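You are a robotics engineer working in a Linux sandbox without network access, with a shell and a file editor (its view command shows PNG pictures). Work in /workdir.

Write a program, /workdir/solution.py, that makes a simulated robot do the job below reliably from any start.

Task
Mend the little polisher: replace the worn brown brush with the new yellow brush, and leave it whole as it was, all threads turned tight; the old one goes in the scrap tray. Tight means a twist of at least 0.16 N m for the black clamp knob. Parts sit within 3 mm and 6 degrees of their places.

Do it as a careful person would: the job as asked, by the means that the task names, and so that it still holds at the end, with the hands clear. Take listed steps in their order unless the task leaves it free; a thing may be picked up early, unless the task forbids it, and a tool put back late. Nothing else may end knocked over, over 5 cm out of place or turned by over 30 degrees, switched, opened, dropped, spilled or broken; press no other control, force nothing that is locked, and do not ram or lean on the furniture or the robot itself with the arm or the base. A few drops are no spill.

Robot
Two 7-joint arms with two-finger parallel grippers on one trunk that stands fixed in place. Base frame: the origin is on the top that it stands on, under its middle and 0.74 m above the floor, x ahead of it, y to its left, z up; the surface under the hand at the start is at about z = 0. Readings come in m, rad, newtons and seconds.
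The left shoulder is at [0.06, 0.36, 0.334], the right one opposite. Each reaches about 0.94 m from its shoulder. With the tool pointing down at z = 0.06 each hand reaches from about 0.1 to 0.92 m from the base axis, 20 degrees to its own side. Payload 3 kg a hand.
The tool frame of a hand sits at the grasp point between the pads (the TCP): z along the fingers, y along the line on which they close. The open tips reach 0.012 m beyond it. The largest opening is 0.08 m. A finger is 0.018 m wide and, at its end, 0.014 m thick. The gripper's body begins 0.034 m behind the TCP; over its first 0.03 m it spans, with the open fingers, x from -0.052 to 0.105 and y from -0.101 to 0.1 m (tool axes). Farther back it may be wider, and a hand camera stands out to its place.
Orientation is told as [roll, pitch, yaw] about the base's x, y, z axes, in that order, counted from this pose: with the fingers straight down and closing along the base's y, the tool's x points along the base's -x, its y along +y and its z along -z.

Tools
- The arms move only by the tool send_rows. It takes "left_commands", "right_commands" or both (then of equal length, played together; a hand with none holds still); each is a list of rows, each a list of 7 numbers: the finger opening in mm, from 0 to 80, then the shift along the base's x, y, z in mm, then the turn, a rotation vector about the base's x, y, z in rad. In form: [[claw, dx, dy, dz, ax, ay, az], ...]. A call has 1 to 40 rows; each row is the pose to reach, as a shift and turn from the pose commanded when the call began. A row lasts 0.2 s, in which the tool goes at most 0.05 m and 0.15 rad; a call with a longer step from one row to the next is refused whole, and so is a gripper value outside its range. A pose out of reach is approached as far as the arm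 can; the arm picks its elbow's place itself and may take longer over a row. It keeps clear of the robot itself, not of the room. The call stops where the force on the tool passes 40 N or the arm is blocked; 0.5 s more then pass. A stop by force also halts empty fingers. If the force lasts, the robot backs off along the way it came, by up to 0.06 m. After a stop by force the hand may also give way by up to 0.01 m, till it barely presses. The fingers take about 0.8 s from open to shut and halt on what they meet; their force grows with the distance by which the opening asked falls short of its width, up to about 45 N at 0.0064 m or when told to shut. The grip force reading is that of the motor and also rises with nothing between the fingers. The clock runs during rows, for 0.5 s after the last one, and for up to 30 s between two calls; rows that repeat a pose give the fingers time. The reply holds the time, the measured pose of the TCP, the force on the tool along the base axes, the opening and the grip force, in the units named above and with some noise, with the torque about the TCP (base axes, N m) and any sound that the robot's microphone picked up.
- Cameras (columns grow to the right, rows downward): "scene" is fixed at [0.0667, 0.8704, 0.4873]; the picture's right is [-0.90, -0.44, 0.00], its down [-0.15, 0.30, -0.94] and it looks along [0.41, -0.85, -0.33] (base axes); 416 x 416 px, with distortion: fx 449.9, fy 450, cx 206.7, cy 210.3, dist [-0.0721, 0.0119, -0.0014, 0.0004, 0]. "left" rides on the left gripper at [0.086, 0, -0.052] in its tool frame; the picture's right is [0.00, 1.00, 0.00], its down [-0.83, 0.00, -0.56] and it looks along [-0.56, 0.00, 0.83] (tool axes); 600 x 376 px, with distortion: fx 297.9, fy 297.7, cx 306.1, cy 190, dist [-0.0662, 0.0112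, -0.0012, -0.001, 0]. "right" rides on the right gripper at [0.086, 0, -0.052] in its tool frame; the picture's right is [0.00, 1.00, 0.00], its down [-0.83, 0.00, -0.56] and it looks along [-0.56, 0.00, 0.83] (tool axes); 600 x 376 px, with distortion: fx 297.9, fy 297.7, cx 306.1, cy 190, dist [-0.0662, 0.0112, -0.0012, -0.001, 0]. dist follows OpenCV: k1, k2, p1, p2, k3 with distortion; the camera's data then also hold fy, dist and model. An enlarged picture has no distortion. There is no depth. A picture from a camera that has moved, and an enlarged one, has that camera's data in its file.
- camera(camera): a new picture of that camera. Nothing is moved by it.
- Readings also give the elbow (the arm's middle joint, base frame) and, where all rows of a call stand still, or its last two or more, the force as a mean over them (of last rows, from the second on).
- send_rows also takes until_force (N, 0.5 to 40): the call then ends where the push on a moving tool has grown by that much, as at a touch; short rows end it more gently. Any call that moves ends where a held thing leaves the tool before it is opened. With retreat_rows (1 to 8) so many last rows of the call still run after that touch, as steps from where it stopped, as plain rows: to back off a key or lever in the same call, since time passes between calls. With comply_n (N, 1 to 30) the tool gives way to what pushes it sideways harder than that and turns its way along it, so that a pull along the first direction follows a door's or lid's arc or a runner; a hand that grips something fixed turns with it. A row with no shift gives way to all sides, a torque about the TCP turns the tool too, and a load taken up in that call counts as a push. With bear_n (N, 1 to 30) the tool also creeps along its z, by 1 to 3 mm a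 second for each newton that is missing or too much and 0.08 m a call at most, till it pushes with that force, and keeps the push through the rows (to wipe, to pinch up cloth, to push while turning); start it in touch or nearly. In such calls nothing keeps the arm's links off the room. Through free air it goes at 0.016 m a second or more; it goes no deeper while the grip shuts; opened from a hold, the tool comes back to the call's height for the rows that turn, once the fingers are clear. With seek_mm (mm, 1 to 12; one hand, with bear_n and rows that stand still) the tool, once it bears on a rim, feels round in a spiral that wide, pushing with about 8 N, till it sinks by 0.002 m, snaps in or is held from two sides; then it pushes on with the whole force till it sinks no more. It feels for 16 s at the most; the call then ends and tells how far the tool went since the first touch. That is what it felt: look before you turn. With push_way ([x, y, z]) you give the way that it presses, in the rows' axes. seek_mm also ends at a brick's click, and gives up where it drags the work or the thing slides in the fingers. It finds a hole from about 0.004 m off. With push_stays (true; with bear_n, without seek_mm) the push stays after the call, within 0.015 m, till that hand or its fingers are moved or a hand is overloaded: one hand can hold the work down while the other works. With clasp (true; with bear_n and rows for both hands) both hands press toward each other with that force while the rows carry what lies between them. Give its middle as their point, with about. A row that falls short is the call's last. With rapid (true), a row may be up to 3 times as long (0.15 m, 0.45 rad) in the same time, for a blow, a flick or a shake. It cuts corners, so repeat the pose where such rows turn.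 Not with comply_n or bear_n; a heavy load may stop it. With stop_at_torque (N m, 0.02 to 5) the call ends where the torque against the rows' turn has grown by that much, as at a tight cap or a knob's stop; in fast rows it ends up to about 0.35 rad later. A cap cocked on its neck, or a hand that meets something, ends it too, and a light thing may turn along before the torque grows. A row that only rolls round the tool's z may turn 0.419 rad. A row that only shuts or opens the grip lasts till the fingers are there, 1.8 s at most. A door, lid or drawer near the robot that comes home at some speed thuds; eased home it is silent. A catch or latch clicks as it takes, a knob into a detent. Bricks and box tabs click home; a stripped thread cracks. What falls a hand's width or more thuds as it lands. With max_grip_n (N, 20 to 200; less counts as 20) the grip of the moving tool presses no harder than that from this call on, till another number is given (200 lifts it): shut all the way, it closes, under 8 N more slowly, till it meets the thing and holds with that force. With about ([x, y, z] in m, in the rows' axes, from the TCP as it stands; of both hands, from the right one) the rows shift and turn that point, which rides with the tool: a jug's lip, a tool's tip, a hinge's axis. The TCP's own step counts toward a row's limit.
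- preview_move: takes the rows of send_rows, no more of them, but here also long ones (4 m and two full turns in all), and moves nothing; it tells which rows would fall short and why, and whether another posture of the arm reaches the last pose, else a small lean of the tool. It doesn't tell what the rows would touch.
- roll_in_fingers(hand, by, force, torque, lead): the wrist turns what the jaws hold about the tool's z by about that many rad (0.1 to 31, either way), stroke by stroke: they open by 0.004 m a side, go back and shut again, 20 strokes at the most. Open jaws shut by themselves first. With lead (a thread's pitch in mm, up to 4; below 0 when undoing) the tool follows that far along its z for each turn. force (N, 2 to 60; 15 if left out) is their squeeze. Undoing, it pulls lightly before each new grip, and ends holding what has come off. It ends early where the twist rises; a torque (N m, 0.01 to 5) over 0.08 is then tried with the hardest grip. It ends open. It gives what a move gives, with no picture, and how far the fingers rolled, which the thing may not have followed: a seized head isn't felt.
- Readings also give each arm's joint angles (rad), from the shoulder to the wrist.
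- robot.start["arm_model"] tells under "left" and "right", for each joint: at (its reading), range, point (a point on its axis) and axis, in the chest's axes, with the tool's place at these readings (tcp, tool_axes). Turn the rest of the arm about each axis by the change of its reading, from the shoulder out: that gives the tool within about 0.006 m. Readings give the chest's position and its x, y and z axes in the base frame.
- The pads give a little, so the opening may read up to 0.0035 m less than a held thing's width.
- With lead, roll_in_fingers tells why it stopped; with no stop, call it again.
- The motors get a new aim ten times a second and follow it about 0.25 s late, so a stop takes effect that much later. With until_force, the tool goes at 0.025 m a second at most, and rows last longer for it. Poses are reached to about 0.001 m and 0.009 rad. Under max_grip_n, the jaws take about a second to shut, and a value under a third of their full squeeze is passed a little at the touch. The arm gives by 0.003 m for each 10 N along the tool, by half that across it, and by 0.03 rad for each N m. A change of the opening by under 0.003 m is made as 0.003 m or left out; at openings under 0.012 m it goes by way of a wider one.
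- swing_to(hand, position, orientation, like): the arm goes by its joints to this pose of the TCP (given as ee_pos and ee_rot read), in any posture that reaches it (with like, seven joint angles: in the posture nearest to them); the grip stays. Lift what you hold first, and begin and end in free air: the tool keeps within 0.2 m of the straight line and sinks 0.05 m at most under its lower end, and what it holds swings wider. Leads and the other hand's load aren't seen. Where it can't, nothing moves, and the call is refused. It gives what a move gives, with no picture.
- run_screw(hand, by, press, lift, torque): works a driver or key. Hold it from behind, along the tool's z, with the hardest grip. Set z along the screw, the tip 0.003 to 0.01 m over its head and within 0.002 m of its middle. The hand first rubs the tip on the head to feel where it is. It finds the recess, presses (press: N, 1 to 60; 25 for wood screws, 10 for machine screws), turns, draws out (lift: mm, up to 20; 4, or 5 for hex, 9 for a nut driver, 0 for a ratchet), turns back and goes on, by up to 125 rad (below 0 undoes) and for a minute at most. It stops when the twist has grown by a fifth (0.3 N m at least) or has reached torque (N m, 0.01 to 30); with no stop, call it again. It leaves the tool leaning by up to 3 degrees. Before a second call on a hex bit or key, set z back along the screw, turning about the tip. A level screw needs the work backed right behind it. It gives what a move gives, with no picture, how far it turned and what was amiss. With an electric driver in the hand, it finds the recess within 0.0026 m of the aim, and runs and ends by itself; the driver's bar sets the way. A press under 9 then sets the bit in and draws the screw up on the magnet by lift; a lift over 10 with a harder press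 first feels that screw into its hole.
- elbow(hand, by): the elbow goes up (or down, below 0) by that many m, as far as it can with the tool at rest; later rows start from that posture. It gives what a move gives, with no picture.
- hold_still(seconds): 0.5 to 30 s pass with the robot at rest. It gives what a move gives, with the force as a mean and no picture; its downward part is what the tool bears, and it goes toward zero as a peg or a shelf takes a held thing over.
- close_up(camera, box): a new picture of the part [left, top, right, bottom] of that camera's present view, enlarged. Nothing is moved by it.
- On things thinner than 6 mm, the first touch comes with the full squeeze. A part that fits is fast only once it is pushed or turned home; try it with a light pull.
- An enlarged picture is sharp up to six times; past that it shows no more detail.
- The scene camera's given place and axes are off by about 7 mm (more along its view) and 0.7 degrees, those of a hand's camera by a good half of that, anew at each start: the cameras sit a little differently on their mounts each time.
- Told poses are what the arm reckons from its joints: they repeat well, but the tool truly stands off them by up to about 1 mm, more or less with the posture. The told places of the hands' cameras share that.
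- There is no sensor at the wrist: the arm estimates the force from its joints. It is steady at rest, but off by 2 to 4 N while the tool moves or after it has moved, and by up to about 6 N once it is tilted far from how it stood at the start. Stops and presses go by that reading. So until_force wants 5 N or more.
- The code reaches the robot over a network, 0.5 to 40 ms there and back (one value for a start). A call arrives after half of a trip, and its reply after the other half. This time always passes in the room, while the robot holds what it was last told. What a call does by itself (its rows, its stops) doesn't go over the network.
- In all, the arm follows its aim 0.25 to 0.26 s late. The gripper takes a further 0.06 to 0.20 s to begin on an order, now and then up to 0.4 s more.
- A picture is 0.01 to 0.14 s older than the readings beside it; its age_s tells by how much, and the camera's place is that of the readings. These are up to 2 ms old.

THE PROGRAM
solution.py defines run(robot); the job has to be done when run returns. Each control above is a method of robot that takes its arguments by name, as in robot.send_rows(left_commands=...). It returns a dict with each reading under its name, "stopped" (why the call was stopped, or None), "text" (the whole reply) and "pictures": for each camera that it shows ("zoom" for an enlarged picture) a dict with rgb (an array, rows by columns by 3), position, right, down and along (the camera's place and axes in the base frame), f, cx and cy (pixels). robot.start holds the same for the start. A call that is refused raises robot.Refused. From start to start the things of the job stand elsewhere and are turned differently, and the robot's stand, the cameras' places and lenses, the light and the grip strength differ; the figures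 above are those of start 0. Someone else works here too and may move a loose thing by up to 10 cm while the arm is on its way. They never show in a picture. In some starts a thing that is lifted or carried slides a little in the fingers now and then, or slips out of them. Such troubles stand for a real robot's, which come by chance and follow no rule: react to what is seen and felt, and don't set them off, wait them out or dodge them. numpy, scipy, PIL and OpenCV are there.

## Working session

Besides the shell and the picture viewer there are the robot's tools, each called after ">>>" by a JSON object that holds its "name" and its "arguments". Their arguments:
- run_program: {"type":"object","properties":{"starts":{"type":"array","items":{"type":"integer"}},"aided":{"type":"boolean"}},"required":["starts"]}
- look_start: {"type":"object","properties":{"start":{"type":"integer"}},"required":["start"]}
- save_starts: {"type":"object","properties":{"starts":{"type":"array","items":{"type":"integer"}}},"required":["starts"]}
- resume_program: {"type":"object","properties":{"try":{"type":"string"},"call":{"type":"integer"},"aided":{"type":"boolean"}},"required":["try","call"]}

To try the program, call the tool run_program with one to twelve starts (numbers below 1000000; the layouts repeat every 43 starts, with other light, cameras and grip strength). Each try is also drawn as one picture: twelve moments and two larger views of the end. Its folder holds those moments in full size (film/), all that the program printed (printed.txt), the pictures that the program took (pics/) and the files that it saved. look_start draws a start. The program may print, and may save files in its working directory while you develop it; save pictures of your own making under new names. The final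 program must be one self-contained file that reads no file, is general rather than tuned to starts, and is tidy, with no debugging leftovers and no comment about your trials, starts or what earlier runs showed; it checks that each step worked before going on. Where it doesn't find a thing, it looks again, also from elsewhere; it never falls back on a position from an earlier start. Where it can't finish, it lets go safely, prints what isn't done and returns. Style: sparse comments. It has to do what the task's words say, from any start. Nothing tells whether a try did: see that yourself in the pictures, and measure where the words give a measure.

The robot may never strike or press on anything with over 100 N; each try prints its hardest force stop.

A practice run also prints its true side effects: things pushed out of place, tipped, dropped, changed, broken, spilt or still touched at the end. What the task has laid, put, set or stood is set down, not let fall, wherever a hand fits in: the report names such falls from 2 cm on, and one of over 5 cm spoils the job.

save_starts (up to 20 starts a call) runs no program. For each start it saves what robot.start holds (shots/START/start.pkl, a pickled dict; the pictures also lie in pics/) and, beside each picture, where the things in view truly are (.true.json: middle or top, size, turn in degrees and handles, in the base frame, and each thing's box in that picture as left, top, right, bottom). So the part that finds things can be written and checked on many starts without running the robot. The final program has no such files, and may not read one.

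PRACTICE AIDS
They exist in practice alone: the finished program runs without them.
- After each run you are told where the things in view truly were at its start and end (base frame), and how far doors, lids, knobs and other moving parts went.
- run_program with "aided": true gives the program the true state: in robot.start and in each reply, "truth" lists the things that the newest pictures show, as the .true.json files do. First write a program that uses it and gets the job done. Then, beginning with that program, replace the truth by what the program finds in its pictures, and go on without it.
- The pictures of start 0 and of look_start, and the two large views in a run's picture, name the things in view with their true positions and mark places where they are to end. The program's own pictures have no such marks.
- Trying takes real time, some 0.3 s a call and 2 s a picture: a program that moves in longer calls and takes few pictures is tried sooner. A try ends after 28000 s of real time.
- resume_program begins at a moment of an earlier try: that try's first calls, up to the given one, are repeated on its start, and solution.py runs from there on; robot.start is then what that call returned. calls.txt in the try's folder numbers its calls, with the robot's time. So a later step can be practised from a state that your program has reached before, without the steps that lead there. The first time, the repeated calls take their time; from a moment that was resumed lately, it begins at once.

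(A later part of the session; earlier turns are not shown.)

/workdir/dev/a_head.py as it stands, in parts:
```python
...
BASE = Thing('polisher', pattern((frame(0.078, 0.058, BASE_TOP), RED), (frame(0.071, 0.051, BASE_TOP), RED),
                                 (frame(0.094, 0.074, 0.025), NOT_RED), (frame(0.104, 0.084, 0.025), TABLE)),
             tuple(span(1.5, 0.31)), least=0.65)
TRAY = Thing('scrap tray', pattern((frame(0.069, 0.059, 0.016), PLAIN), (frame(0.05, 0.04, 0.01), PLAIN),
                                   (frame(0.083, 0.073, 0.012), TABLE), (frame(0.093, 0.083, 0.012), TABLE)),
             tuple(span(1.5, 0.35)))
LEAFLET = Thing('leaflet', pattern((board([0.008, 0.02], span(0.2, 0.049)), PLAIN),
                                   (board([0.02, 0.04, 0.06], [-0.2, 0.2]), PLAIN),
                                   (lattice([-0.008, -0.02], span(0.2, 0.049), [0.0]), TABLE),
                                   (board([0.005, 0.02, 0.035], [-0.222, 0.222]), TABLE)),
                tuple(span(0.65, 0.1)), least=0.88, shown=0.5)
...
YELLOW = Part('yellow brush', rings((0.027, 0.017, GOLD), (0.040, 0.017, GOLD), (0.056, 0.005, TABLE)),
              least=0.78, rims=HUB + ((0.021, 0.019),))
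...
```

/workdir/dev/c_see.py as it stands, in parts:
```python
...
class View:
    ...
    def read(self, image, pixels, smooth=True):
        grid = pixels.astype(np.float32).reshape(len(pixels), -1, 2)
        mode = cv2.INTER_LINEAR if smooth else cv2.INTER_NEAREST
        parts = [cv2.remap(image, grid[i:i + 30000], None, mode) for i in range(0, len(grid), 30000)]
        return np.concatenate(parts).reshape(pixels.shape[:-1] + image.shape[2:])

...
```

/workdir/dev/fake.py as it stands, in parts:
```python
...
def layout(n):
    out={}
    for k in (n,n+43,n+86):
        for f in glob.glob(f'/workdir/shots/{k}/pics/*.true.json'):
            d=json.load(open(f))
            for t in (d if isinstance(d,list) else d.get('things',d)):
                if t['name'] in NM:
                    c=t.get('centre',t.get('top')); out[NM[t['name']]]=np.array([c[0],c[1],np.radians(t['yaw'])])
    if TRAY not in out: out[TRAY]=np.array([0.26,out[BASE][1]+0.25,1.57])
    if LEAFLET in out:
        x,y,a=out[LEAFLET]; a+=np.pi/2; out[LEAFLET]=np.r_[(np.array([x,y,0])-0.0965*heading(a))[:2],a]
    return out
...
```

```bash
cd /workdir && cat dev/e_job.py
```

```text
class Job:
    def __init__(self, robot):
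        state = dict(robot.start)
        self.arms = [Arm(robot, name, state) for name in ('left', 'right')]
        self.stack = [WORN, *OVER_THE_BRUSH]
        self.spots = {}
        self.floors = {}
        self.room = None
        self.decoys = []
        self.tight = True

    # What is where

    def seat(self, part):
        """Height of a part's foot on the spindle."""
        under = self.stack[:self.stack.index(part)] if part in self.stack else self.stack
        return COLLAR_TOP + sum(p.height for p in under) + 0.001 * (part is KNOB)

    def other(self, arm):
        return next(each for each in self.arms if each is not arm)

    def home(self, part):
        if part in self.stack:
            return BASE
        return TRAY if self.floors.get(part) == TRAY_FLOOR else None

    def body(self, thing):
        """The solids that make up a thing where it stands."""
        x, y, yaw = self.spots[thing]
        if thing is BASE:
            return [Solid(x, y, yaw, 0.087, 0.067, 0, BASE_TOP), post((x, y), 0.047, SPINDLE_TOP + 0.005)]
        if thing is TRAY:
            return [Solid(x, y, yaw, 0.075, 0.065, 0, 0.022)]
        if thing is LEAFLET:
            ridge = at((x, y), 0) + 0.17 * heading(yaw)
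            return [Solid(*ridge[:2], yaw, 0.17, 0.21, 0.008, 0.29, taper=0.577)]
        return [post((x, y), thing.radius, self.floors[thing] + thing.height)]

    def bodies(self, *but):
        return [solid for thing in self.spots if thing not in but for solid in self.body(thing)]

    def solids(self, arm, but=None):
        """What an arm has to keep clear of while the other one rests."""
        solids = [*FIXTURES, *self.bodies(but)]
        for each in self.arms:
            x, y, _ = each.chain.shoulder
            solids += [post((x, y), 0.07, 0.14), post((x, y), 0.058, 0.4), Solid(x - 0.07, y, 0, 0.08, 0.1, 0, 0.04)]
            if each is not arm:
                solids += [Solid(x, y, each.rest_yaw, 0, 0.07, 0.06, 0.75),
                           Solid(*each.rest_point[:2], each.rest_yaw, 0.16, 0, 0.1, 0.75, 0.39)]
        return solids

    def find(self, thing, views, middle, reach, fallen=False):
        """Note where the views show a thing near the middle; returns whether they do."""
        taken = self.bodies(thing, TRAY if thing is WORN else None) + self.decoys if isinstance(thing, Part) else []
        for lie in (thing, *TUMBLED.get(thing, ()) * fallen):
            spot = search(views, lie, middle, reach, self.floors.get(thing, 0.0), taken)
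            if spot is not None:
                self.spots[thing] = spot
                if isinstance(thing, Part):
                    in_tray = thing is WORN and distance([self.body(TRAY)[0]._replace(top=1)], at(spot, 0)) < -0.03
                    self.floors[thing] = TRAY_FLOOR if in_tray else 0.0
                return True
        return False

    def notice(self, view):
        """Follow things that no longer show where they were."""
        for thing, spot in list(self.spots.items()):
            seen, right = np.ravel(votes([view], thing, spot[None], self.floors.get(thing, 0.0)))
            if seen > 0.9 and right < (thing.least - 0.2) * seen:
                self.find(thing, [view], spot, (0.12, 0.12))

    def survey(self):
        views = []
        for arm in self.arms:
            arm.release(80)
            arm.glide(at(arm.aim, max(arm.aim[2], 0.40)))
            arm.rest()
        for arm in self.arms:
            for _ in range(3):
                mount, share = mount_by_pads(arm.look(mask=False), arm.mount)
                if share > 0.6:
                    arm.mount = mount
                    break
                arm.swing(arm.aim + 0.03 * UP, stance(0.4 * arm.side, 0.5))
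            else:
                raise Trouble(f"the {arm.name} camera doesn't show the fingers")
            views.append(arm.look())
        missing = [BASE, TRAY, LEAFLET, YELLOW]
        for point in ((0.42, 0.18, 0.45), (0.48, 0.38, 0.45), (0.32, 0.12, 0.5)):
            for arm in self.arms:
                arm.swing(np.array(point) * [1, arm.side, 1], stance(0, 0.6))
                views.append(arm.look())
                arm.rest()
            missing = [thing for thing in missing if not self.find(thing, views, (0.32, 0), (0.32, 0.68))]
            if not missing:
                break
        if set(missing) - {LEAFLET}:
            raise Trouble("can't find the " + ', '.join(thing.name for thing in missing))
        cells = lattice(np.arange(0, 0.7, 0.005), np.arange(-0.8, 0.8, 0.005), [0.0]).reshape(140, -1, 3)
        free = np.any([view.read(view.colours, view.pixels(cells), smooth=False) >> TABLE & 1 for view in views], 0)
        room = 0.005 * ndimage.distance_transform_edt(np.pad(free, 1))[1:-1, 1:-1]
        self.room = cells[::5, ::5].reshape(-1, 3), room[::5, ::5].ravel()

    def hunt(self, arm, thing, middle):
        """Look for a thing from higher up and from all sides."""
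        self.activate(arm)
        lookouts = [at(middle, 0.38) + reach * heading(yaw) for reach, yaw in
                    ((0.1, 0), (0.2, 1.2), (0.2, -1.2), (0.12, 2.6), (0.12, -2.6))]
        for point in lookouts + [np.array([0.42, y * arm.side, 0.45]) for y in (0.18, 0.4, -0.05)]:
            merit, yaw = self.approach(arm, point, [point[2]], 0.6)
            if merit > 0:
                self.travel(arm, point, yaw, 0.6)
                if self.find(thing, [arm.look_past()], point, (0.35, 0.35), fallen=True):
                    return True
        return False

    def locate(self, arm, part, middle):
        """Find a loose part from where the hand is, or else from elsewhere."""
        view = arm.look()
        if not (self.find(part, [view], middle, (0.13, 0.13), fallen=True) or self.hunt(arm, part, middle)):
            raise Trouble(f"can't find the {part.name}")
        self.notice(view)

    # Getting there

    def approach(self, arm, xy, heights, lean, but=None, yaws=None):
        """The best yaw to work at a place from, with its merit."""
        turns = span(2.4, 0.15) if yaws is None else wrap(yaws - arm.bearing(xy))
        yaws = arm.bearing(xy) + turns
        points = np.tile([at(xy, z) for z in heights], (len(turns), 1))
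        rots = stance(np.repeat(yaws, len(heights)), lean)
        merits = arm.merit(points, rots, self.solids(arm, but)).reshape(len(turns), -1).min(1)
        merits[np.abs(turns) > 2.45] = -1
        for point, yaw in arm.blocked:
            merits[(np.abs(wrap(yaws - yaw)) < 0.4) & (apart(point, xy) < 0.025)] = -1
        best = (np.tanh(merits) - 0.04 * np.abs(turns)).argmax()
        return merits[best], yaws[best]

    def site(self, arm, part, thing, lean=None):
        """Merit and yaw for handling a part on the spindle, in the tray or where it lies."""
        foot = self.seat(part) if thing is BASE else TRAY_FLOOR if thing is TRAY else self.floors[part]
        heights = (*np.linspace(foot + part.grip, TRAVEL, 4), HIGH)
        return self.approach(arm, self.spots[thing], heights, part.lean if lean is None else lean, but=thing)

    def serves(self, arm, part, goal):
        return arm.calibrated and self.site(arm, part, goal)[0] > 0

    def parking(self, arm, part):
        """A free place for the held part, from where it can be brought to its goal, and the yaw to set it down."""
        fetcher = arm if self.serves(arm, part, TRAY if part is WORN else BASE) else self.other(arm)
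        visits = dict.fromkeys([(arm, round(arm.level, 1)), (fetcher, round(part.lean, 1))])
        cells, room = self.room
        room = np.minimum(room, distance(self.solids(arm), cells)) - part.radius
        stretch = np.maximum(apart(cells.T, arm.chain.shoulder), 0.6)
        cost = apart(cells.T, arm.aim) + 2 * stretch - 3 * np.minimum(room, 0.06)
        places, tried = [], []
        for i in np.argsort(cost):
            if len(places) >= 20 or len(tried) >= 120:
                break
            if room[i] > 0.025 and all(apart(cells[i], other) > 0.03 for other in tried):
                tried.append(cells[i])
                merits, yaws = zip(*(self.approach(each, cells[i], (part.grip, 0.12, TRAVEL, HIGH), lean,
                                                   yaws=span(3.1, 0.3)) for each, lean in visits))
                if min(merits) > 0.1:
                    turn = abs(yaws[0] - arm.bearing(cells[i]))
                    places.append((cost[i] + 0.04 * turn - 0.3 * min(*merits, 0.7), i, yaws[0]))
        if not places:
            raise Trouble(f'there is no free place for the {part.name}')
        _, i, yaw = min(places)
        return cells[i], yaw

    def travel(self, arm, point, yaw, lean):
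        """Go to a pose: just over the spindle's height if that way is clear, else high up."""
        points, rots = arm.route(point, yaw, lean, TRAVEL)
        high = points[:, 2] >= TRAVEL - 1e-6
        merits = arm.merit(points[high], rots[high], self.solids(arm))
        if merits.min() > np.clip(min(merits[0], merits[-1]), 0, 0.4) - 0.05:
            arm.raise_elbow()
            if not arm.follow(points, rots, settle=1):
                return
        if arm.vault(point, yaw, lean):
            arm.baulk(point, yaw)

    def activate(self, arm):
        self.other(arm).rest()

    def choose(self, part, goal):
        """The arm and lean to take a part with, and the goal; None for it if the part has to be parked on the way."""
        source = BASE if part in self.stack else part

        def score(arm, lean, end):
            merit = min(self.site(arm, part, place, lean)[0] for place in (source, end) if place)
            if merit <= 0 or not arm.calibrated and BASE in (source, end):
                return 0
            reach = 0 if end else min(apart(self.spots[source], arm.chain.shoulder), 0.45)
            return min(merit, 0.7) + 0.1 * (not arm.resting) + 2 * reach

        for lean, end in [(part.lean, goal), (part.lean, None)] + [(0.0, None)] * (source is part):
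            scores = [score(arm, lean, end) for arm in self.arms]
            if max(scores) > 0:
                arm = self.arms[np.argmax(scores)]
                self.activate(arm)
                return arm, lean, end
        raise Trouble(f'neither arm can reach the {part.name}')

    # Measuring

    def calibrate(self, arm):
        """Find how the camera sits, from the buffing wheel as seen on the way down to it."""
        self.activate(arm)
        arm.release(80)
        for _ in range(4):
            heights = (0.34, 0.275, 0.215)
            merit, yaw = self.approach(arm, self.spots[BASE], heights, LEAN, but=BASE)
            if merit <= 0:
                return
            spot = self.spots[BASE]
            try:
                self.travel(arm, at(spot, heights[0]), yaw, LEAN)
                if not self.find(BASE, [arm.look()], spot, (0.13, 0.13)):
                    self.hunt(arm, BASE, spot)
                    continue
            except Again:
                continue
            if apart(spot, self.spots[BASE]) > 0.02:
                continue
            views = []
            for z in heights:
                arm.glide(at(self.spots[BASE], z), settle=2)
                views.append(arm.look(mask=False))
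            mount, middle, share = mount_by_part(views, arm.mount, WHEEL, at(self.spots[BASE], self.seat(CREAM)))
            if share > 0.45:
                arm.mount, arm.calibrated = mount, True
                self.spots[BASE][:2] = middle
                return

    def measure_spindle(self, view):
        """Note where the view shows the spindle; returns whether it does."""
        part = COLLAR if not self.stack else WHEEL if KNOB in self.stack else self.stack[-1]
        z = part.grip + (COLLAR_TOP if not self.stack else self.seat(CREAM if part is WHEEL else part))
        spot = self.spots[BASE]
        params, share = fit(view, part, at(spot, z), (0.003, 0.003, 0, 0, 0, 0))
        seen = search([view], BASE, spot, (0.13, 0.13))
        if seen is not None and (share < 0.38 or share < 0.6 and apart(seen, spot) > 0.01):
            spot = seen
            params, share = fit(view, part, at(spot, z), (0.008, 0.008, 0, 0, 0, 0))
        if share > 0.38:
            self.spots[BASE] = spot + at(params, 0)
        return share > 0.38

    def lookout(self, arm, target, radius, yaw, lean):
        """Go where a ring on the target shows beside the held part."""
        view = arm.look_past()
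        axes = stance(yaw) @ TOOL_DOWN
        shifts = lattice((0, 0.06, 0.11, 0.16, 0.22), (0, -0.08, 0.08, -0.15, 0.15, -0.22, 0.22), (0, 0.06))
        points = at(target, TRAVEL) + shifts[np.argsort(np.linalg.norm(shifts * [1, 1.5, 2], axis=1))] @ axes.T
        rots = stance(np.full(len(points), yaw), lean)
        merits = np.minimum(*(arm.merit(p, rots, self.solids(arm)) for p in (points, points * [1, 1, 0] + HIGH * UP)))
        scores = []
        for point, merit in zip(points, merits):
            view.place(point, rots[0], arm.mount)
            free = merit > 0.2 and all(apart(point, other) > 0.025 for other, _ in arm.blocked)
            scores.append(free * view.shows(view.pixels(target + circle(radius, 0, 16))).mean())
        self.travel(arm, points[np.argmax(scores)], yaw, lean)
        return arm.look_past()

    def reach_spindle(self, arm, part):
        """Come near the spindle and measure it; returns the yaw to work there from."""
        for _ in range(4):
            spot = self.spots[BASE]
            merit, yaw = self.site(arm, part, BASE)
            if merit <= 0:
                break
            if arm.held:
                view = self.lookout(arm, at(spot, self.seat(part)), 0.028, yaw, part.lean)
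            else:
                self.travel(arm, at(spot, TRAVEL), self.site(arm, FLANGE, BASE)[1] if part is KNOB else yaw, LEAN)
                view = arm.look()
            if not self.measure_spindle(view):
                self.hunt(arm, BASE, spot)
            elif apart(spot, self.spots[BASE]) < 0.012:
                self.notice(view)
                return yaw
        raise Again

    def measure_part(self, view, part):
        """Note where a close view shows a part; returns how it lies, None if that is unclear."""
        spot, floor = self.spots[part], self.floors[part]
        lies = (part, *TUMBLED.get(part, ()))
        fits = [(*fit(view, lie, at(spot, floor + lie.grip), (0.007, 0.007, 0, 0, 0, 0.53 if lie.lobe else 0)), lie)
                for lie in lies if lie.rims]
        params, share, lie = max(fits, key=lambda each: each[1])
        if share > 0.42:
            self.spots[part] = at(spot + params[:3], 0.0)
            return lie
        for lie in lies:
            seen = search([view], lie, spot, (0.015, 0.015), floor)
            if seen is not None:
                self.spots[part] = seen
                return lie
        return None

    # Handling

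    def lift(self, arm, clear):
        """Draw the held part straight up till the TCP is at the clear height."""
        for _ in range(4):
            if not arm.feel(clear, 14, step=0.01):
                return
            arm.glide(arm.aim + at(np.clip(arm.reading('wrist_force') * 1e-4, -5e-4, 5e-4), -0.001))
        arm.feel(self.seat(arm.held) + arm.held.grip - 0.002, 8)
        arm.release()
        raise Again

    def straddle(self, arm, part, yaw, foot):
        """Bring the open fingers round a part on the spindle."""
        self.travel(arm, at(self.spots[BASE], TRAVEL), yaw, part.lean)
        if not arm.descend(foot + part.grip, step=0.01):
            raise Again

    def take_off(self, arm, part):
        arm.release()
        self.straddle(arm, part, self.reach_spindle(arm, part), self.seat(part))
        if part is KNOB:
            self.tight = False
            if not arm.spin(self.spots[BASE], 36):
                raise Again
            if not any('come off' in arm.roll(-12)[0] for _ in range(8)):
                raise Trouble("the knob doesn't come off")
        if not arm.grasp(part):
            raise Again
        self.lift(arm, SPINDLE_TOP + part.grip + 0.008)
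        self.stack.remove(part)

    def pick_up(self, arm, part, lean):
        """Take a part from the table; returns whether it is held fit to go on to its goal."""
        arm.release()
        spot = self.spots[part]
        self.travel(arm, at(spot, TRAVEL), self.site(arm, part, part, lean)[1], lean)
        self.locate(arm, part, spot)
        if apart(spot, self.spots[part]) > 0.015 or apart(spot, arm.aim) > 0.015:
            raise Again
        floor = self.floors[part]
        arm.move(at(self.spots[part], floor + part.grip + 0.06), settle=2)
        seen = self.measure_part(arm.look(), part)
        lie, spot = seen or part, self.spots[part]
        z = floor + lie.grip
        if lie is not part:
            yaws = None if lie.rims else spot[2] + np.array([0, np.pi])
            merit, yaw = self.approach(arm, spot, (z, TRAVEL, HIGH), 0.0, but=part, yaws=yaws)
            if merit <= 0:
                arm.blocked += [(spot, yaw) for yaw in span(3.2, 0.7)]
                raise Again
            arm.release(72)
            self.travel(arm, at(spot, z + 0.06), yaw, 0.0)
        arm.move(at(spot, z + 0.04))
        level = arm.descend(z)
        if not arm.grasp(part, lie.width):
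            self.decoys += [] if seen else [post(spot, 0.01, 1)]
            raise Again
        del self.spots[part], self.floors[part]
        arm.move(arm.aim + 0.03 * UP, step=0.008)
        if not lie.rims:
            # Set down at a lean, it tips over on to a face.
            arm.level = LEAN
        elif lie is not part:
            self.hand_over(arm, lie.grip + part.grip - part.height)
        return seen is part and level

    def hand_over(self, giver, gap):
        """Turn the held part over: the other hand takes it from the far end, with its TCP this gap away."""
        taker, part = self.other(giver), giver.held
        out, yaw = np.array([0, taker.side, 0]), taker.side * np.pi / 2
        sideways = stance(yaw, np.pi / 2)
        taker.release(62)
        if (giver.follow(*giver.route(MEETING, -yaw, np.pi / 2, MEETING[2]))
                or taker.follow(*taker.route(MEETING + (gap + 0.1) * out, yaw, np.pi / 2, MEETING[2]))
                or taker.glide(taker.aim, sideways @ Rot.from_euler('z', yaw).as_matrix(), swivel=0.3)):
            raise Trouble(f"the hands can't meet to turn the {part.name} over")
        taker.glide(MEETING + gap * out, step=0.01, until_force=8)
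        if taker.grasp(part):
            taker.level = 0.0
            giver.release(75)
        giver.glide(MEETING - 0.1 * out)
        taker.glide(MEETING + 0.1 * out)
        taker.glide(taker.aim, sideways, swivel=0.3)

    def set_down(self, arm, xy, floor, yaw):
        """Returns False, with the part still held, if something is in the way."""
        part = arm.held
        z = floor + part.grip
        self.travel(arm, at(xy, z + 0.04), yaw, arm.level)
        if not arm.feel(z + 0.01, 6):
            arm.feel(z - 0.005, 5, step=0.002)
        if arm.pos[2] > z + 0.018:
            arm.glide(at(xy, TRAVEL))
            return False
        arm.release(max(55, arm.opening + 25))
        self.spots[part], self.floors[part] = at(xy, 0.0), floor
        arm.glide(at(xy, z + 0.04), step=0.015)
        arm.glide(at(xy, TRAVEL), settle=1)
        self.locate(arm, part, xy)
        return True

    def park(self, arm):
        self.activate(arm)
        for _ in range(3):
            cell, yaw = self.parking(arm, arm.held)
            if self.set_down(arm, cell, 0.0, yaw):
                return
            cells, room = self.room
            room[:] = np.minimum(room, np.linalg.norm(cells - cell, axis=1) - 0.08)
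        raise Trouble(f'there is no free place for the {arm.held.name}')

    def scrap(self, arm, part):
        for _ in range(4):
            spot = self.spots[TRAY]
            merit, yaw = self.site(arm, part, TRAY)
            if merit <= 0:
                break
            view = self.lookout(arm, at(spot, 0.01), 0.075, yaw, part.lean)
            if not self.find(TRAY, [view], spot, (0.13, 0.13)):
                self.hunt(arm, TRAY, spot)
            elif apart(spot, self.spots[TRAY]) < 0.02 and self.set_down(arm, self.spots[TRAY], TRAY_FLOOR, yaw):
                return
        raise Again

    def put_on(self, arm, part):
        yaw = self.reach_spindle(arm, part)
        clear = SPINDLE_TOP + part.grip + 0.008
        arm.move(at(self.spots[BASE], clear), stance(yaw, part.lean), settle=1)
        offset = 0.0 if part is KNOB else arm.in_fingers()
        if offset is None:
            raise Again
        arm.move(at(self.spots[BASE], clear - 0.003) - offset * heading(yaw), step=0.004, settle=1)
        seat = part.grip + (KNOB_ON_TIP if part is KNOB else self.seat(part))
        for _ in range(4):
            if part is KNOB or not arm.feel(seat + 0.005, 8):
                arm.feel(seat - 0.004, 6, step=0.002)
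            if arm.pos[2] < seat + 0.002:
                break
            if part is KNOB:
                arm.seek()
            else:
                arm.glide(arm.pos + at(arm.pos - arm.aim, 0) / 2)
        if not -0.003 < arm.pos[2] - seat < (0.002 if part is KNOB else 0.005):
            self.lift(arm, clear)
            raise Again
        arm.release()
        self.stack.append(part)
        if part is KNOB:
            self.tighten(arm)
        else:
            arm.feel(SPINDLE_TOP + 0.02, 12, step=0.02)

    def tighten(self, arm):
        """Screw the knob down, and feel with shut fingers whether it has come down all the way."""
        if not arm.spin(self.spots[BASE], -30):
            raise Slip(arm)
        for _ in range(10):
            stopped, rolled = arm.roll(15, torque=0.5)
            if 'twist' in stopped and rolled < 0.8:
                break
        else:
            raise Trouble("the knob doesn't come tight")
        top = self.seat(KNOB) + KNOB.height
        arm.release(60)
        arm.glide(at(self.spots[BASE], top + 0.025))
        arm.fingers(0)
        arm.feel(top + 0.008, 5, step=0.002)
        self.tight = abs(arm.pos[2] - 0.012 - top) < 0.002
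        arm.glide(at(arm.aim, TRAVEL))

    def recover(self, part, arm, lost):
        """Find a part that has slipped: feel for it on the spindle if it was lost there, else look for it."""
        self.activate(arm)
        arm.release()
        arm.feel(max(arm.aim[2], TRAVEL), 12, step=0.02)
        if part in self.stack:
            self.stack.remove(part)
        if apart(lost, self.spots[BASE]) < 0.03:
            self.straddle(arm, part, self.site(arm, part, BASE)[1], KNOB_ON_TIP if part is KNOB else self.seat(part))
            if arm.grasp(part):
                self.stack.append(part)
            arm.release()
            arm.feel(SPINDLE_TOP + 0.03, 12, step=0.02)
        if part not in self.stack:
            self.locate(arm, part, lost)

    def carry(self, part, goal):
        arm, lean, goal = self.choose(part, goal)
        if part in self.stack:
            self.take_off(arm, part)
        elif not self.pick_up(arm, part, lean):
            return
        if goal is BASE:
            self.put_on(arm, part)
        elif goal is TRAY:
            self.scrap(arm, part)

    def bring(self, part, goal):
        """Bring a part to the goal: the spindle (BASE), the TRAY, or anywhere on the table (None)."""
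        slip, self.decoys = None, []
        for arm in self.arms:
            arm.blocked.clear()
        for _ in range(20):
            holders = [arm for arm in self.arms if arm.held]
            try:
                if slip:
                    self.recover(part, *slip)
                    slip = None
                elif holders:
                    self.park(holders[0])
                elif self.home(part) is not goal or part is KNOB and goal is BASE and not self.tight:
                    self.carry(part, goal)
                else:
                    return
            except Again:
                continue
            except Slip as event:
                slip = event.args[0], event.args[0].pos
        raise Trouble(f"the {part.name} can't be brought to its place")

    def mend(self):
        self.survey()
        for arm in sorted(self.arms, key=lambda arm: apart(arm.chain.shoulder, self.spots[BASE])):
            self.calibrate(arm)
        for part in reversed(OVER_THE_BRUSH):
            self.bring(part, None)
        self.bring(WORN, TRAY)
        for part in (YELLOW, *OVER_THE_BRUSH):
            self.bring(part, BASE)

    def withdraw(self):
        """Put down what is still held and take the hands clear."""
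        for arm in sorted(self.arms, key=lambda arm: arm.resting):
            with suppress(Trouble):
                if arm.held:
                    self.park(arm)
            with suppress(Trouble):
                if arm.held:
                    arm.feel(0.0, 6)
                arm.release(max(55, arm.opening))
            with suppress(Trouble):
                arm.rest()

    def undone(self):
        steps = {'put the worn brush in the tray': self.home(WORN) is TRAY,
                 **{f'fit the {part.name}': part in self.stack and WORN not in self.stack
                    for part in (YELLOW, *OVER_THE_BRUSH)},
                 'tighten the knob': self.tight and WORN not in self.stack}
        return [step for step, done in steps.items() if not done]


def run(robot):
    job = Job(robot)
    try:
        job.mend()
        print('The polisher is mended.')
    except Trouble as trouble:
        print(f'Stopped: {trouble}. Not done: {", ".join(job.undone())}.')
    job.withdraw()
```

```bash
cd /workdir && cat dev/c_see.py; cat dev/build.sh
```

```text
def colours(rgb):
    """One bit for each class of colour that a pixel belongs to."""
    r, g, b = np.moveaxis(cv2.GaussianBlur(rgb, (0, 0), 1.0) + 4, -1, 0)
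    warm, cool = np.log(r / g), np.log(b / g)
    warmest = np.interp(r, [40, 100], [0.36, 0.2])
    table = (warm < -0.42 * cool - 0.09) & (warm < warmest) & (cool < -0.12)
    gold = (cool < -0.85) & (warm >= warmest) & (warm < 0.85)
    red = (cool > -0.85) & (warm > 0.75)
    blue = cool > 0.4
    plain = ~(table | gold | red | blue)
    dark = plain & (r < 60)
    classes = {TABLE: table, RED: red, NOT_RED: ~red, GOLD: gold, BLUE: blue, PLAIN: plain,
               BROWN: plain & (warm > 0.2), DARK: dark, LIGHT: ~dark & ~table}
    return sum(mask.astype(np.uint16) << bit for bit, mask in classes.items())


class View:
    """A picture of a hand's camera, placed by the hand's own pose and the camera's mount."""

    def __init__(self, picture, pos, rot, mount):
        self.picture = picture
        self.place(pos, rot, mount)
        self.rgb = picture['rgb'].astype(np.float32)
        self.colours = colours(self.rgb)
        self.tone = np.sqrt(self.rgb + 4)
        self.clear = np.ones(self.rgb.shape[:2], np.uint8)

    def place(self, pos, rot, mount):
        self.pos, self.rot = pos, rot
        self.eye = pos + rot @ mount[:3]
        self.axes = rot @ Rot.from_rotvec(mount[3:]).as_matrix()

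    def pixels(self, points):
        lens = self.picture
        x, y, z = np.moveaxis((points - self.eye) @ self.axes, -1, 0)
        z = np.maximum(z, 1e-3)
        x, y = np.clip(x / z, -1.5, 1.5), np.clip(y / z, -1.5, 1.5)
        k1, k2, p1, p2, k3 = lens.get('dist', np.zeros(5))
        s = x * x + y * y
        gain = 1 + s * (k1 + s * (k2 + s * k3))
        u = x * gain + 2 * p1 * x * y + p2 * (s + 2 * x * x)
        v = y * gain + 2 * p2 * x * y + p1 * (s + 2 * y * y)
        return np.stack([lens['cx'] + lens['f'] * u, lens['cy'] + lens.get('fy', lens['f']) * v], -1)

    def hide(self, corners):
        """Leave out what lies behind a convex body, given in the tool frame."""
        hull = cv2.convexHull(self.pixels(self.pos + corners @ self.rot.T).round().astype(np.int32))
        cv2.fillConvexPoly(self.clear, hull, 0)
        self.colours *= self.clear

    def read(self, image, pixels, smooth=True):
        grid = pixels.astype(np.float32).reshape(len(pixels), -1, 2)
        mode = cv2.INTER_LINEAR if smooth else cv2.INTER_NEAREST
        parts = [cv2.remap(image, grid[i:i + 30000], None, mode) for i in range(0, len(grid), 30000)]
        return np.concatenate(parts).reshape(pixels.shape[:-1] + image.shape[2:])

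    def shows(self, pixels):
        inner = np.pad(self.clear[3:-3, 3:-3], 3)
        return self.read(inner, pixels, smooth=False) > 0

    def across(self, points, tangents):
        pixels = self.pixels(points)
        along = self.pixels(points + 1e-4 * tangents) - pixels
        return pixels, along[..., ::-1] * [1, -1] / (np.linalg.norm(along, axis=-1, keepdims=True) + 1e-9)

    def marks(self, points, tangents, reach):
        """The strongest edge across each point: its pixel, its normal, and whether there is one."""
        pixels, normals = self.across(points, tangents)
        steps = span(reach + 2, 0.25)
        profile = self.read(self.rgb, pixels[:, None] + steps[:, None] * normals[:, None])
        slope = np.linalg.norm(ndimage.gaussian_filter1d(profile, 2.5, 1, order=1, mode='nearest'), axis=2)
        slope *= 2 / np.sqrt(profile.mean((1, 2)) + 4)[:, None]
        rows, peak = np.arange(len(pixels)), slope[:, 8:-8].argmax(1) + 8
        before, top, after = (slope[rows, peak + k] for k in (-1, 0, 1))
        shift = steps[peak] + 0.125 * (before - after) / np.minimum(before - 2 * top + after, -1e-6)
        sharp = (top > 0.25) & (top >= before) & (top >= after) & self.shows(pixels)
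        return pixels + np.where(sharp, shift, 0)[:, None] * normals, normals, sharp


def votes(views, thing, spots, z):
    """For each view and spot (x, y, yaw): the share of a thing's looks that is in view, and the share that matches."""
    points, bits = thing.looks
    cos, sin = np.cos(spots[:, 2:]), np.sin(spots[:, 2:])
    world = np.stack(np.broadcast_arrays(spots[:, :1] + cos * points[:, 0] - sin * points[:, 1],
                                         spots[:, 1:2] + sin * points[:, 0] + cos * points[:, 1],
                                         z + points[:, 2]), -1)
    found = np.array([view.read(view.colours, view.pixels(world), smooth=False) for view in views])
    return (found > 0).mean(2), (found & bits > 0).mean(2)


def search(views, thing, middle, reach, z=0.0, taken=()):
    """The spot (x, y, yaw) within reach of the middle where a thing's looks fit best; None if they fit nowhere."""
    step = min(0.015, 0.2 * np.abs(thing.looks[0][:, :2]).max())
    turn = np.ptp(thing.yaws[:2])
    spots = lattice(middle[0] + span(reach[0], step), middle[1] + span(reach[1], step), thing.yaws)
    for _ in range(3):
        seen, right = np.concatenate([votes(views, thing, chunk, z)
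                                      for chunk in np.array_split(spots, len(spots) // 5000 + 1)], 2)
        score = np.linalg.norm(np.maximum(right - 0.5 * seen, 0) / np.sqrt(seen + 0.3), 4, axis=0)
        score *= distance(taken, spots * [1, 1, 0]) > 0.005
        first = score.argmax()
        near = (np.abs(spots - spots[first]) <= [0.02, 0.02, 0.2]).all(1)
        best = np.average(spots, 0, near * np.exp((score - score[first]) / 0.01))
        step, turn = step / 2.5, turn / 2.5
        spots = best + lattice(step * np.arange(-4, 5), step * np.arange(-4, 5), np.unique(turn * np.arange(-2, 3)))
    seen, right = seen[:, first], right[:, first]
    return best if score[first] > 0 and np.any((right >= thing.least * seen) & (seen >= thing.shown)) else None


def snap(edges, start, spread):
    """Adjust parameters till the edges that they give lie on the pictures' edges.

    Returns the parameters and, for each set of edges, the share of it that was met.
    """
    free = spread > 0

    def full(values):
        params = start.copy()
        params[free] += values * spread[free]
        return params

    def misses(values):
        return [((view.pixels(points) - marks) * normals).sum(1)[sharp & open_]
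                for (view, points, _, _), (marks, normals, sharp, open_) in zip(edges(full(values)), found)]

    values = np.zeros(free.sum())
    for reach in (2.5, 1.5, 1.0):
        found = [(*view.marks(points, tangents, reach), open_ & view.shows(view.pixels(points)))
                 for view, points, tangents, open_ in edges(full(values))]
        values = optimize.least_squares(lambda v: np.concatenate(misses(v) + [0.4 * v]), values,
                                        loss='cauchy', f_scale=0.3 * reach, max_nfev=20).x
    shares = [(np.abs(miss) < 0.6).sum() / max(marks[3].sum(), 30) for miss, marks in zip(misses(values), found)]
    return full(values), shares


def outline(part, held=False):
    """Points and tangents of a part's rims, from where the TCP grips it."""
    rims = part.rims + (((BORE, 0.0),) if held else ())
    points = np.concatenate([circle(radius, z - part.grip, 48) for radius, z in rims])
    angles = np.arctan2(points[:, 1], points[:, 0])
    return (points + part.lobe * np.cos(6 * angles)[:, None] * heading(angles),
            heading(angles + np.pi / 2) - 6 * part.lobe / part.radius * np.sin(6 * angles)[:, None] * heading(angles))


def in_sight(part, points, eye):
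    """Which rim points the part's own higher faces leave open to the eye."""
    inner = np.hypot(points[:, 0], points[:, 1]) < BORE + 1e-5
    open_ = np.ones(len(points), bool)
    for radius, z in part.rims:
        rise = z - part.grip - points[:, 2]
        ray = points + (eye - points) * (rise / (eye[2] - points[:, 2]))[:, None]
        out = np.hypot(ray[:, 0], ray[:, 1])
        open_ &= (rise < 0.002) | np.where(inner, out < BORE, out > radius + 0.0005)
    return open_


def rims(view, part, centre, axes, held=False):
    points, tangents = outline(part, held)
    return view, centre + points @ axes.T, tangents @ axes.T, in_sight(part, points, (view.eye - centre) @ axes)


def fit(view, part, centre, spread, axes=np.eye(3), held=False):
    """Shift and turn, within spread and in these axes, that lay a part's rims on the picture, and the share met."""
    spread = np.array(spread, float)
    trials = lattice(*(span(half, step) for half, step in zip(spread, (7e-4, 7e-4, 15e-4, 0.1, 0.1, 0.15))))
    points, tangents = outline(part, held)
    open_ = in_sight(part, points, (view.eye - centre) @ axes)
    turns = (axes @ Rot.from_rotvec(trials[:, 3:]).as_matrix()).transpose(0, 2, 1)
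    pixels, normals = view.across(centre + (trials[:, :3] @ axes.T)[:, None] + points[open_] @ turns,
                                  tangents[open_] @ turns)
    contrast = view.read(view.tone, pixels + 0.8 * normals) - view.read(view.tone, pixels - 0.8 * normals)
    score = np.tanh(np.linalg.norm(contrast, axis=2) / 2) * view.shows(pixels)

    def edges(p):
        return [rims(view, part, centre + axes @ p[:3], axes @ Rot.from_rotvec(p[3:]).as_matrix(), held)]

    params, (share,) = snap(edges, trials[score.mean(1).argmax()], spread)
    return params, share


def pad_edges(view):
    """Where the black pads of the open fingers meet the white."""
    shares = np.linspace(0, 1, 16)[:, None]
    points = np.r_[[0.00974, 0.0489, -0.004] + shares * [0, 0, 0.011],
                   [0.005, 0.0471, -0.00674] - shares * [0.012, 0, 0]]
    points = np.r_[points, points * [1, -1, 1]]
    tangents = np.tile(np.repeat([[0, 0, 1.0], [1.0, 0, 0]], 16, 0), (2, 1))
    return view, view.pos + points @ view.rot.T, tangents @ view.rot.T, np.ones(64, bool)


def mount_by_pads(view, mount):
    """The camera's place on the hand, from the open fingers in its picture."""
    _, points, _, _ = pad_edges(view)
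    outward = 0.0008 * np.repeat([1, -1], 32)[:, None] * view.rot[:, 1]
    shifts = lattice(span(0.013, 0.001), span(0.013, 0.001), span(0.021, 0.0015)) @ view.axes.T
    moved = points[::2] - shifts[:, None]
    light = np.log(view.tone.mean(2))
    step = view.read(light, view.pixels(moved + outward[::2])) - view.read(light, view.pixels(moved - outward[::2]))
    score = np.tanh(2 * step).reshape(-1, 4, 8).mean(2)
    shift = shifts[(score.min(1) + score.mean(1)).argmax()] @ view.rot

    def edges(p):
        view.place(view.pos, view.rot, p)
        return [pad_edges(view)]

    mount, (share,) = snap(edges, mount + np.r_[shift, 0, 0, 0], np.repeat([0.005, 0.004], 3))
    return mount, share


def mount_by_part(views, mount, part, centre):
    """The camera's mount from views of the open fingers and of one part at several heights."""
    def edges(p):
        for view in views:
            view.place(view.pos, view.rot, p[:6])
        return [rims(view, part, at(p[6:], centre[2]), np.eye(3)) for view in views] + [pad_edges(v) for v in views]

    # A turn about the pads brings the views' first estimates together.
    seen = []
    for view in views:
        view.place(view.pos, view.rot, mount)
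        seen.append(view.pixels(centre + fit(view, part, centre, (0.009, 0.009, 0, 0, 0, 0))[0][:3]))
    pads = views[0].pixels(pad_edges(views[0])[1])

    def misses(p):
        edges(p)
        apart = [view.pixels(at(p[6:], centre[2])) - pixel for view, pixel in zip(views, seen)]
        return np.r_[np.ravel(apart), 0.2 * np.ravel(views[0].pixels(pad_edges(views[0])[1]) - pads)]

    params = optimize.least_squares(misses, np.r_[mount, centre[:2]], x_scale=0.001).x
    params, shares = snap(edges, params, np.repeat([0.005, 0.015, 0.01], [3, 3, 2]))
    edges(params)
    return params[:6], params[6:], min(shares[:len(views)])


#!/bin/bash
cd /workdir
cat dev/a_head.py dev/b_kin.py dev/c_see.py dev/d_arm.py dev/e_job.py $@ > solution.py
python3 -c "import ast;ast.parse(open('/workdir/solution.py').read())"
```

```bash
cd /workdir && python3 - <<'E' 2>&1 | tail -20 | cut -c1-200
import sys; sys.path.insert(0,'dev')
import fake
for n in range(43):
    L=fake.layout(n)
    m=[k.name for k in (fake.BASE,fake.TRAY,fake.LEAFLET,fake.YELLOW) if k not in L]
    if m: print(n,m)
E
```

```text
5 ['yellow brush']
14 ['yellow brush']
22 ['yellow brush']
37 ['yellow brush']
38 ['leaflet']
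40 ['yellow brush']
```

```bash
cd /workdir && python3 - <<'E'
s=open('dev/fake.py').read()
s=s.replace("    if LEAFLET in out:\n","    if YELLOW not in out: out[YELLOW]=np.array([out[BASE][0],out[BASE][1]-0.2*np.sign(out[TRAY][1]-out[BASE][1]),0])\n    if LEAFLET in out:\n",1)
open('dev/fake.py','w').write(s)
E
dev/build.sh; time OMP_NUM_THREADS=1 python3 dev/fake.py "[0]" 2>&1 | tail -40 | cut -c1-220
```

```text
{'rows': 40354, 'rest': 117, 'ok': 43, 'swing': 53}
real	2m39.714s
user	5m11.654s
sys	0m0.802s
```

```bash
cd /workdir && cp solution.py /tmp/clean.py && sed -i "s#exec(open('/workdir/solution.py').read().split('\# ---- dev')\[0\])#exec(open('/tmp/clean.py').read())#" dev/fake.py && head -4 dev/fake.py | cut -c1-150; (OMP_NUM_THREADS=1 nohup python3 dev/fake.py "[1,2]" > /tmp/fake12.txt 2>&1 &) ; sleep 3; dev/build.sh dev/debug.py; cat dev/debug.py | head -150
```

```text
"""Kinematic stand-in: runs the planning of the whole job without physics or vision."""
import sys,pickle,json,glob,collections,multiprocessing as mp
exec(open('/tmp/clean.py').read())
NM={'little polisher':BASE,'scrap tray':TRAY,'polisher leaflet':LEAFLET,'new yellow brush':YELLOW}


# ---- dev wrapper ----
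import time as _time, traceback as _tb, functools as _ft
_LOG = []
_TRUTH = {}
_STATE = {'depth': 0, 'job': None, 'n': 0, 'pic': 0}
_NAMES = {'polisher': 'little polisher', 'scrap tray': 'scrap tray', 'leaflet': 'polisher leaflet', 'worn brush': 'worn brown brush',
          'yellow brush': 'new yellow brush', 'black brush': 'black shine brush', 'buffing wheel': 'cream buffing wheel',
          'spacer': 'brass spacer', 'flange': 'steel flange', 'knob': 'black clamp knob'}


def _fmt(v):
    if isinstance(v, (Thing, Arm)):
        return v.name
    if isinstance(v, View):
        return f'view{getattr(v, "no", "")}'
    if isinstance(v, np.ndarray):
        return np.array2string(v, precision=4, suppress_small=True, separator=',', max_line_width=200) if v.size < 9 else f'arr{v.shape}'
    if isinstance(v, (float, np.floating)):
        return f'{v:.4f}'
    if isinstance(v, (tuple, list)):
        return '(' + ','.join(_fmt(x) for x in v[:8]) + ')'
    return str(v)


def _log(text):
    job = _STATE['job']
    t = job.arms[0].state['time_s'] if job else 0
    with open('log.txt', 'a') as f:
        f.write(f'{t:6.1f} #{_STATE["n"]:<3d} ' + ' ' * _STATE['depth'] + text + '\n')


def _err(job, thing):
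    tr = _TRUTH.get(_NAMES.get(thing.name))
    if tr is None or thing not in job.spots:
        return ''
    c = tr.get('centre', tr.get('top'))
    return f' spot={_fmt(job.spots[thing])} err_mm={np.round(1000 * (job.spots[thing][:2] - np.array(c[:2])), 1)}'


def _wrap(owner, name, quiet=False):
    fn = getattr(owner, name) if owner else globals()[name]

    @_ft.wraps(fn)
    def inner(*a, **k):
        shown = a[1:] if owner is Job else a
        head = f'{name}(' + ','.join(_fmt(x) for x in shown) + ')'
        if not quiet:
            _log(head)
        _STATE['depth'] += 1
        t0 = _time.process_time()
        try:
            out = fn(*a, **k)
        except BaseException as e:
            _STATE['depth'] -= 1
            _log(f'!! {name} raised {type(e).__name__} {e} line {_tb.extract_tb(e.__traceback__)[-1].lineno}')
            raise
        _STATE['depth'] -= 1
        extra = ''
        if name == 'find':
            extra = _err(a[0], a[1])
        if name in ('measure_spindle', 'calibrate'):
            extra = _err(a[0], BASE)
        if name == 'measure_part':
            extra = _err(a[0], a[2])
        if quiet or out is not None or extra:
            _log(f'{head if quiet else name} -> {_fmt(out)}{extra}' + (f' cpu {_time.process_time() - t0:.1f}' if quiet else ''))
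        return out
    if owner:
        setattr(owner, name, inner)
    else:
        globals()[name] = inner


for _n in ('survey hunt travel calibrate lookout reach_spindle lift take_off pick_up set_down park scrap put_on tighten recover bring withdraw hand_over straddle').split():
    _wrap(Job, _n)
for _n in 'find parking choose measure_spindle measure_part'.split():
    _wrap(Job, _n, True)
for _n in 'vault baulk in_fingers grasp roll spin seek'.split():
    _wrap(Arm, _n, True)
for _n in 'fit mount_by_pads mount_by_part'.split():
    _wrap(None, _n, True)

_follow = Arm.follow


def _follow2(self, points, rots, settle=0, **options):
    out = _follow(self, points, rots, settle, **options)
    if out == 'fell short':
        _log(f'  [fell short {self.name} at {_fmt(self.pos)} yaw {self.yaw:.2f} wanted {_fmt(points[-1])} rot {turn_between(self.rot, rots[-1]):.2f} q {_fmt(self.reading("joint angles"))}]')
    return out


Arm.follow = _follow2
_call, _look, _init = Arm.call, Arm.look, Job.__init__
_VIEWS = []


def _call2(self, tool, **options):
    _STATE['n'] += 1
    reply = _call(self, tool, **options)
    for tr in reply.get('truth') or []:
        _TRUTH[tr['name']] = tr
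    if tool != 'camera' and 'time_s' in reply:
        _q = self.chain.inverse(self.pos[None], self.rot[None])[0]
        _e = self.chain.forward(_q)[2][0, 3]
        with open('q.txt', 'a') as f:
            f.write(f"{reply['time_s']:.1f} #{_STATE['n']} {tool[:5]} {self.name} {np.round(self.pos, 2)} yaw {np.arctan2(-self.rot[0, 1], self.rot[1, 1]):.2f} q {np.round(self.reading('joint angles'), 2)} elbow {np.round(self.reading('elbow'), 2)} plan {np.round(_e, 2)} off {np.linalg.norm(self.reading('elbow') - _e):.2f}\n")
    if reply.get('stopped'):
        _log(f'  [{tool} {self.name} pos={_fmt(self.pos)} F={_fmt(self.reading("wrist_force"))} w={self.width:.4f} stop={(reply.get("stopped") or "")[:70]}]')
    for key in reply:
        if 'sound' in key or 'heard' in key:
            _log(f'  [sound {reply[key]}]')
    return reply


def _look2(self, mask=True):
    view = _look(self, mask)
    _STATE['pic'] += 1
    if np.linalg.norm(self.pos - self.aim) > 0.001 or turn_between(self.rot, self.aim_rot) > 0.012:
        _log(f'  [off aim {_fmt(1000 * (self.pos - self.aim))} {turn_between(self.rot, self.aim_rot):.3f}]')
    view.no = _STATE['pic']
    _VIEWS.append(dict(no=view.no, n=_STATE['n'], arm=self.name, picture={k: v for k, v in view.picture.items()}, pos=view.pos, rot=view.rot,
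                       mount=self.mount.copy(), width=self.width, held=self.held.name if self.held else None,
                       truth={k: dict(v) for k, v in _TRUTH.items()}))
    return view


def _init2(self, robot):
    _init(self, robot)
    _STATE['job'] = self
    for tr in robot.start.get('truth') or []:
        _TRUTH[tr['name']] = tr


Arm.call, Arm.look, Job.__init__ = _call2, _look2, _init2
_run = run


def run(robot):
    import pickle
    try:
        _run(robot)
    except BaseException:
        _log(_tb.format_exc())
        print(_tb.format_exc()[-600:])
    finally:
        pickle.dump(_VIEWS, open('views.pkl', 'wb'))
        print('calls', _STATE['n'], 'pics', _STATE['pic'], 'time', _STATE['job'].arms[0].state['time_s'], 'cpu', round(_time.process_time()))
```

>>> {"name": "run_program", "arguments": {"starts": [101,110], "aided": true}}

```text
start 101: the program ran to its end; ended at 816 s after 441 calls; force stops 0; side effects: none; picture: runs/024_start101/film.png
truly, at the start (base frame, m): little polisher middle [0.332, 0.001, 0.085], turned -84.0 degrees; new yellow brush middle [0.112, -0.144, 0.015], turned 176.0 degrees; black shine brush middle [0.332, 0.001, 0.102], turned -84.0 degrees; cream buffing wheel middle [0.332, 0.001, 0.131], turned -84.0 degrees; steel flange middle [0.332, 0.001, 0.152], turned -84.0 degrees; black clamp knob middle [0.332, 0.001, 0.169], turned -84.0 degrees; worn brown brush middle [0.332, 0.001, 0.061], turned -84.0 degrees; scrap tray top [0.26, 0.235, 0.004], turned -90.0 degrees; polisher leaflet middle [0.575, 0.082, 0.133], turned -105.0 degrees; shoelace box middle [0.7, -0.48, 0.05], turned -97.0 degrees
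truly, at the end (base frame, m): little polisher middle [0.331, 0.001, 0.085], turned -84.0 degrees; new yellow brush middle [0.332, 0.0, 0.061], turned -155.0 degrees; brass spacer middle [0.332, 0.001, 0.081], turned -87.0 degrees; black shine brush middle [0.332, 0.001, 0.102], turned -80.0 degrees; cream buffing wheel middle [0.331, 0.001, 0.131], turned -78.0 degrees; steel flange middle [0.332, 0.001, 0.152], turned -77.0 degrees; black clamp knob middle [0.331, 0.001, 0.169], turned -143.0 degrees; worn brown brush middle [0.26, 0.238, 0.019], turned 127.0 degrees; scrap tray top [0.26, 0.235, 0.004], turned -90.0 degrees
The polisher is mended.
calls 441 pics 75 time 816.3 cpu 18

start 110: the program ran to its end; ended at 809 s after 424 calls; force stops 0; side effects: none; picture: runs/024_start110/film.png
truly, at the start (base frame, m): little polisher middle [0.312, -0.116, 0.085], turned -101.0 degrees; new yellow brush middle [0.225, -0.331, 0.015], turned 104.0 degrees; black shine brush middle [0.312, -0.116, 0.102], turned -101.0 degrees; cream buffing wheel middle [0.312, -0.116, 0.131], turned -101.0 degrees; steel flange middle [0.312, -0.116, 0.152], turned -101.0 degrees; black clamp knob middle [0.312, -0.116, 0.169], turned -101.0 degrees; worn brown brush middle [0.312, -0.116, 0.061], turned -101.0 degrees; scrap tray top [0.26, 0.135, 0.004], turned -90.0 degrees; polisher leaflet middle [0.562, -0.063, 0.133], turned -107.0 degrees; shoelace box middle [0.7, -0.58, 0.05], turned -97.0 degrees
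truly, at the end (base frame, m): little polisher middle [0.312, -0.115, 0.085], turned -101.0 degrees; new yellow brush middle [0.311, -0.115, 0.061], turned 140.0 degrees; black shine brush middle [0.312, -0.116, 0.102], turned -111.0 degrees; cream buffing wheel middle [0.311, -0.116, 0.131], turned -102.0 degrees; steel flange middle [0.311, -0.116, 0.152], turned -104.0 degrees; black clamp knob middle [0.312, -0.115, 0.169], turned -176.0 degrees; worn brown brush middle [0.258, 0.136, 0.019], turned 33.0 degrees; scrap tray top [0.26, 0.135, 0.004], turned -90.0 degrees
The polisher is mended.
calls 424 pics 57 time 808.9 cpu 16
```

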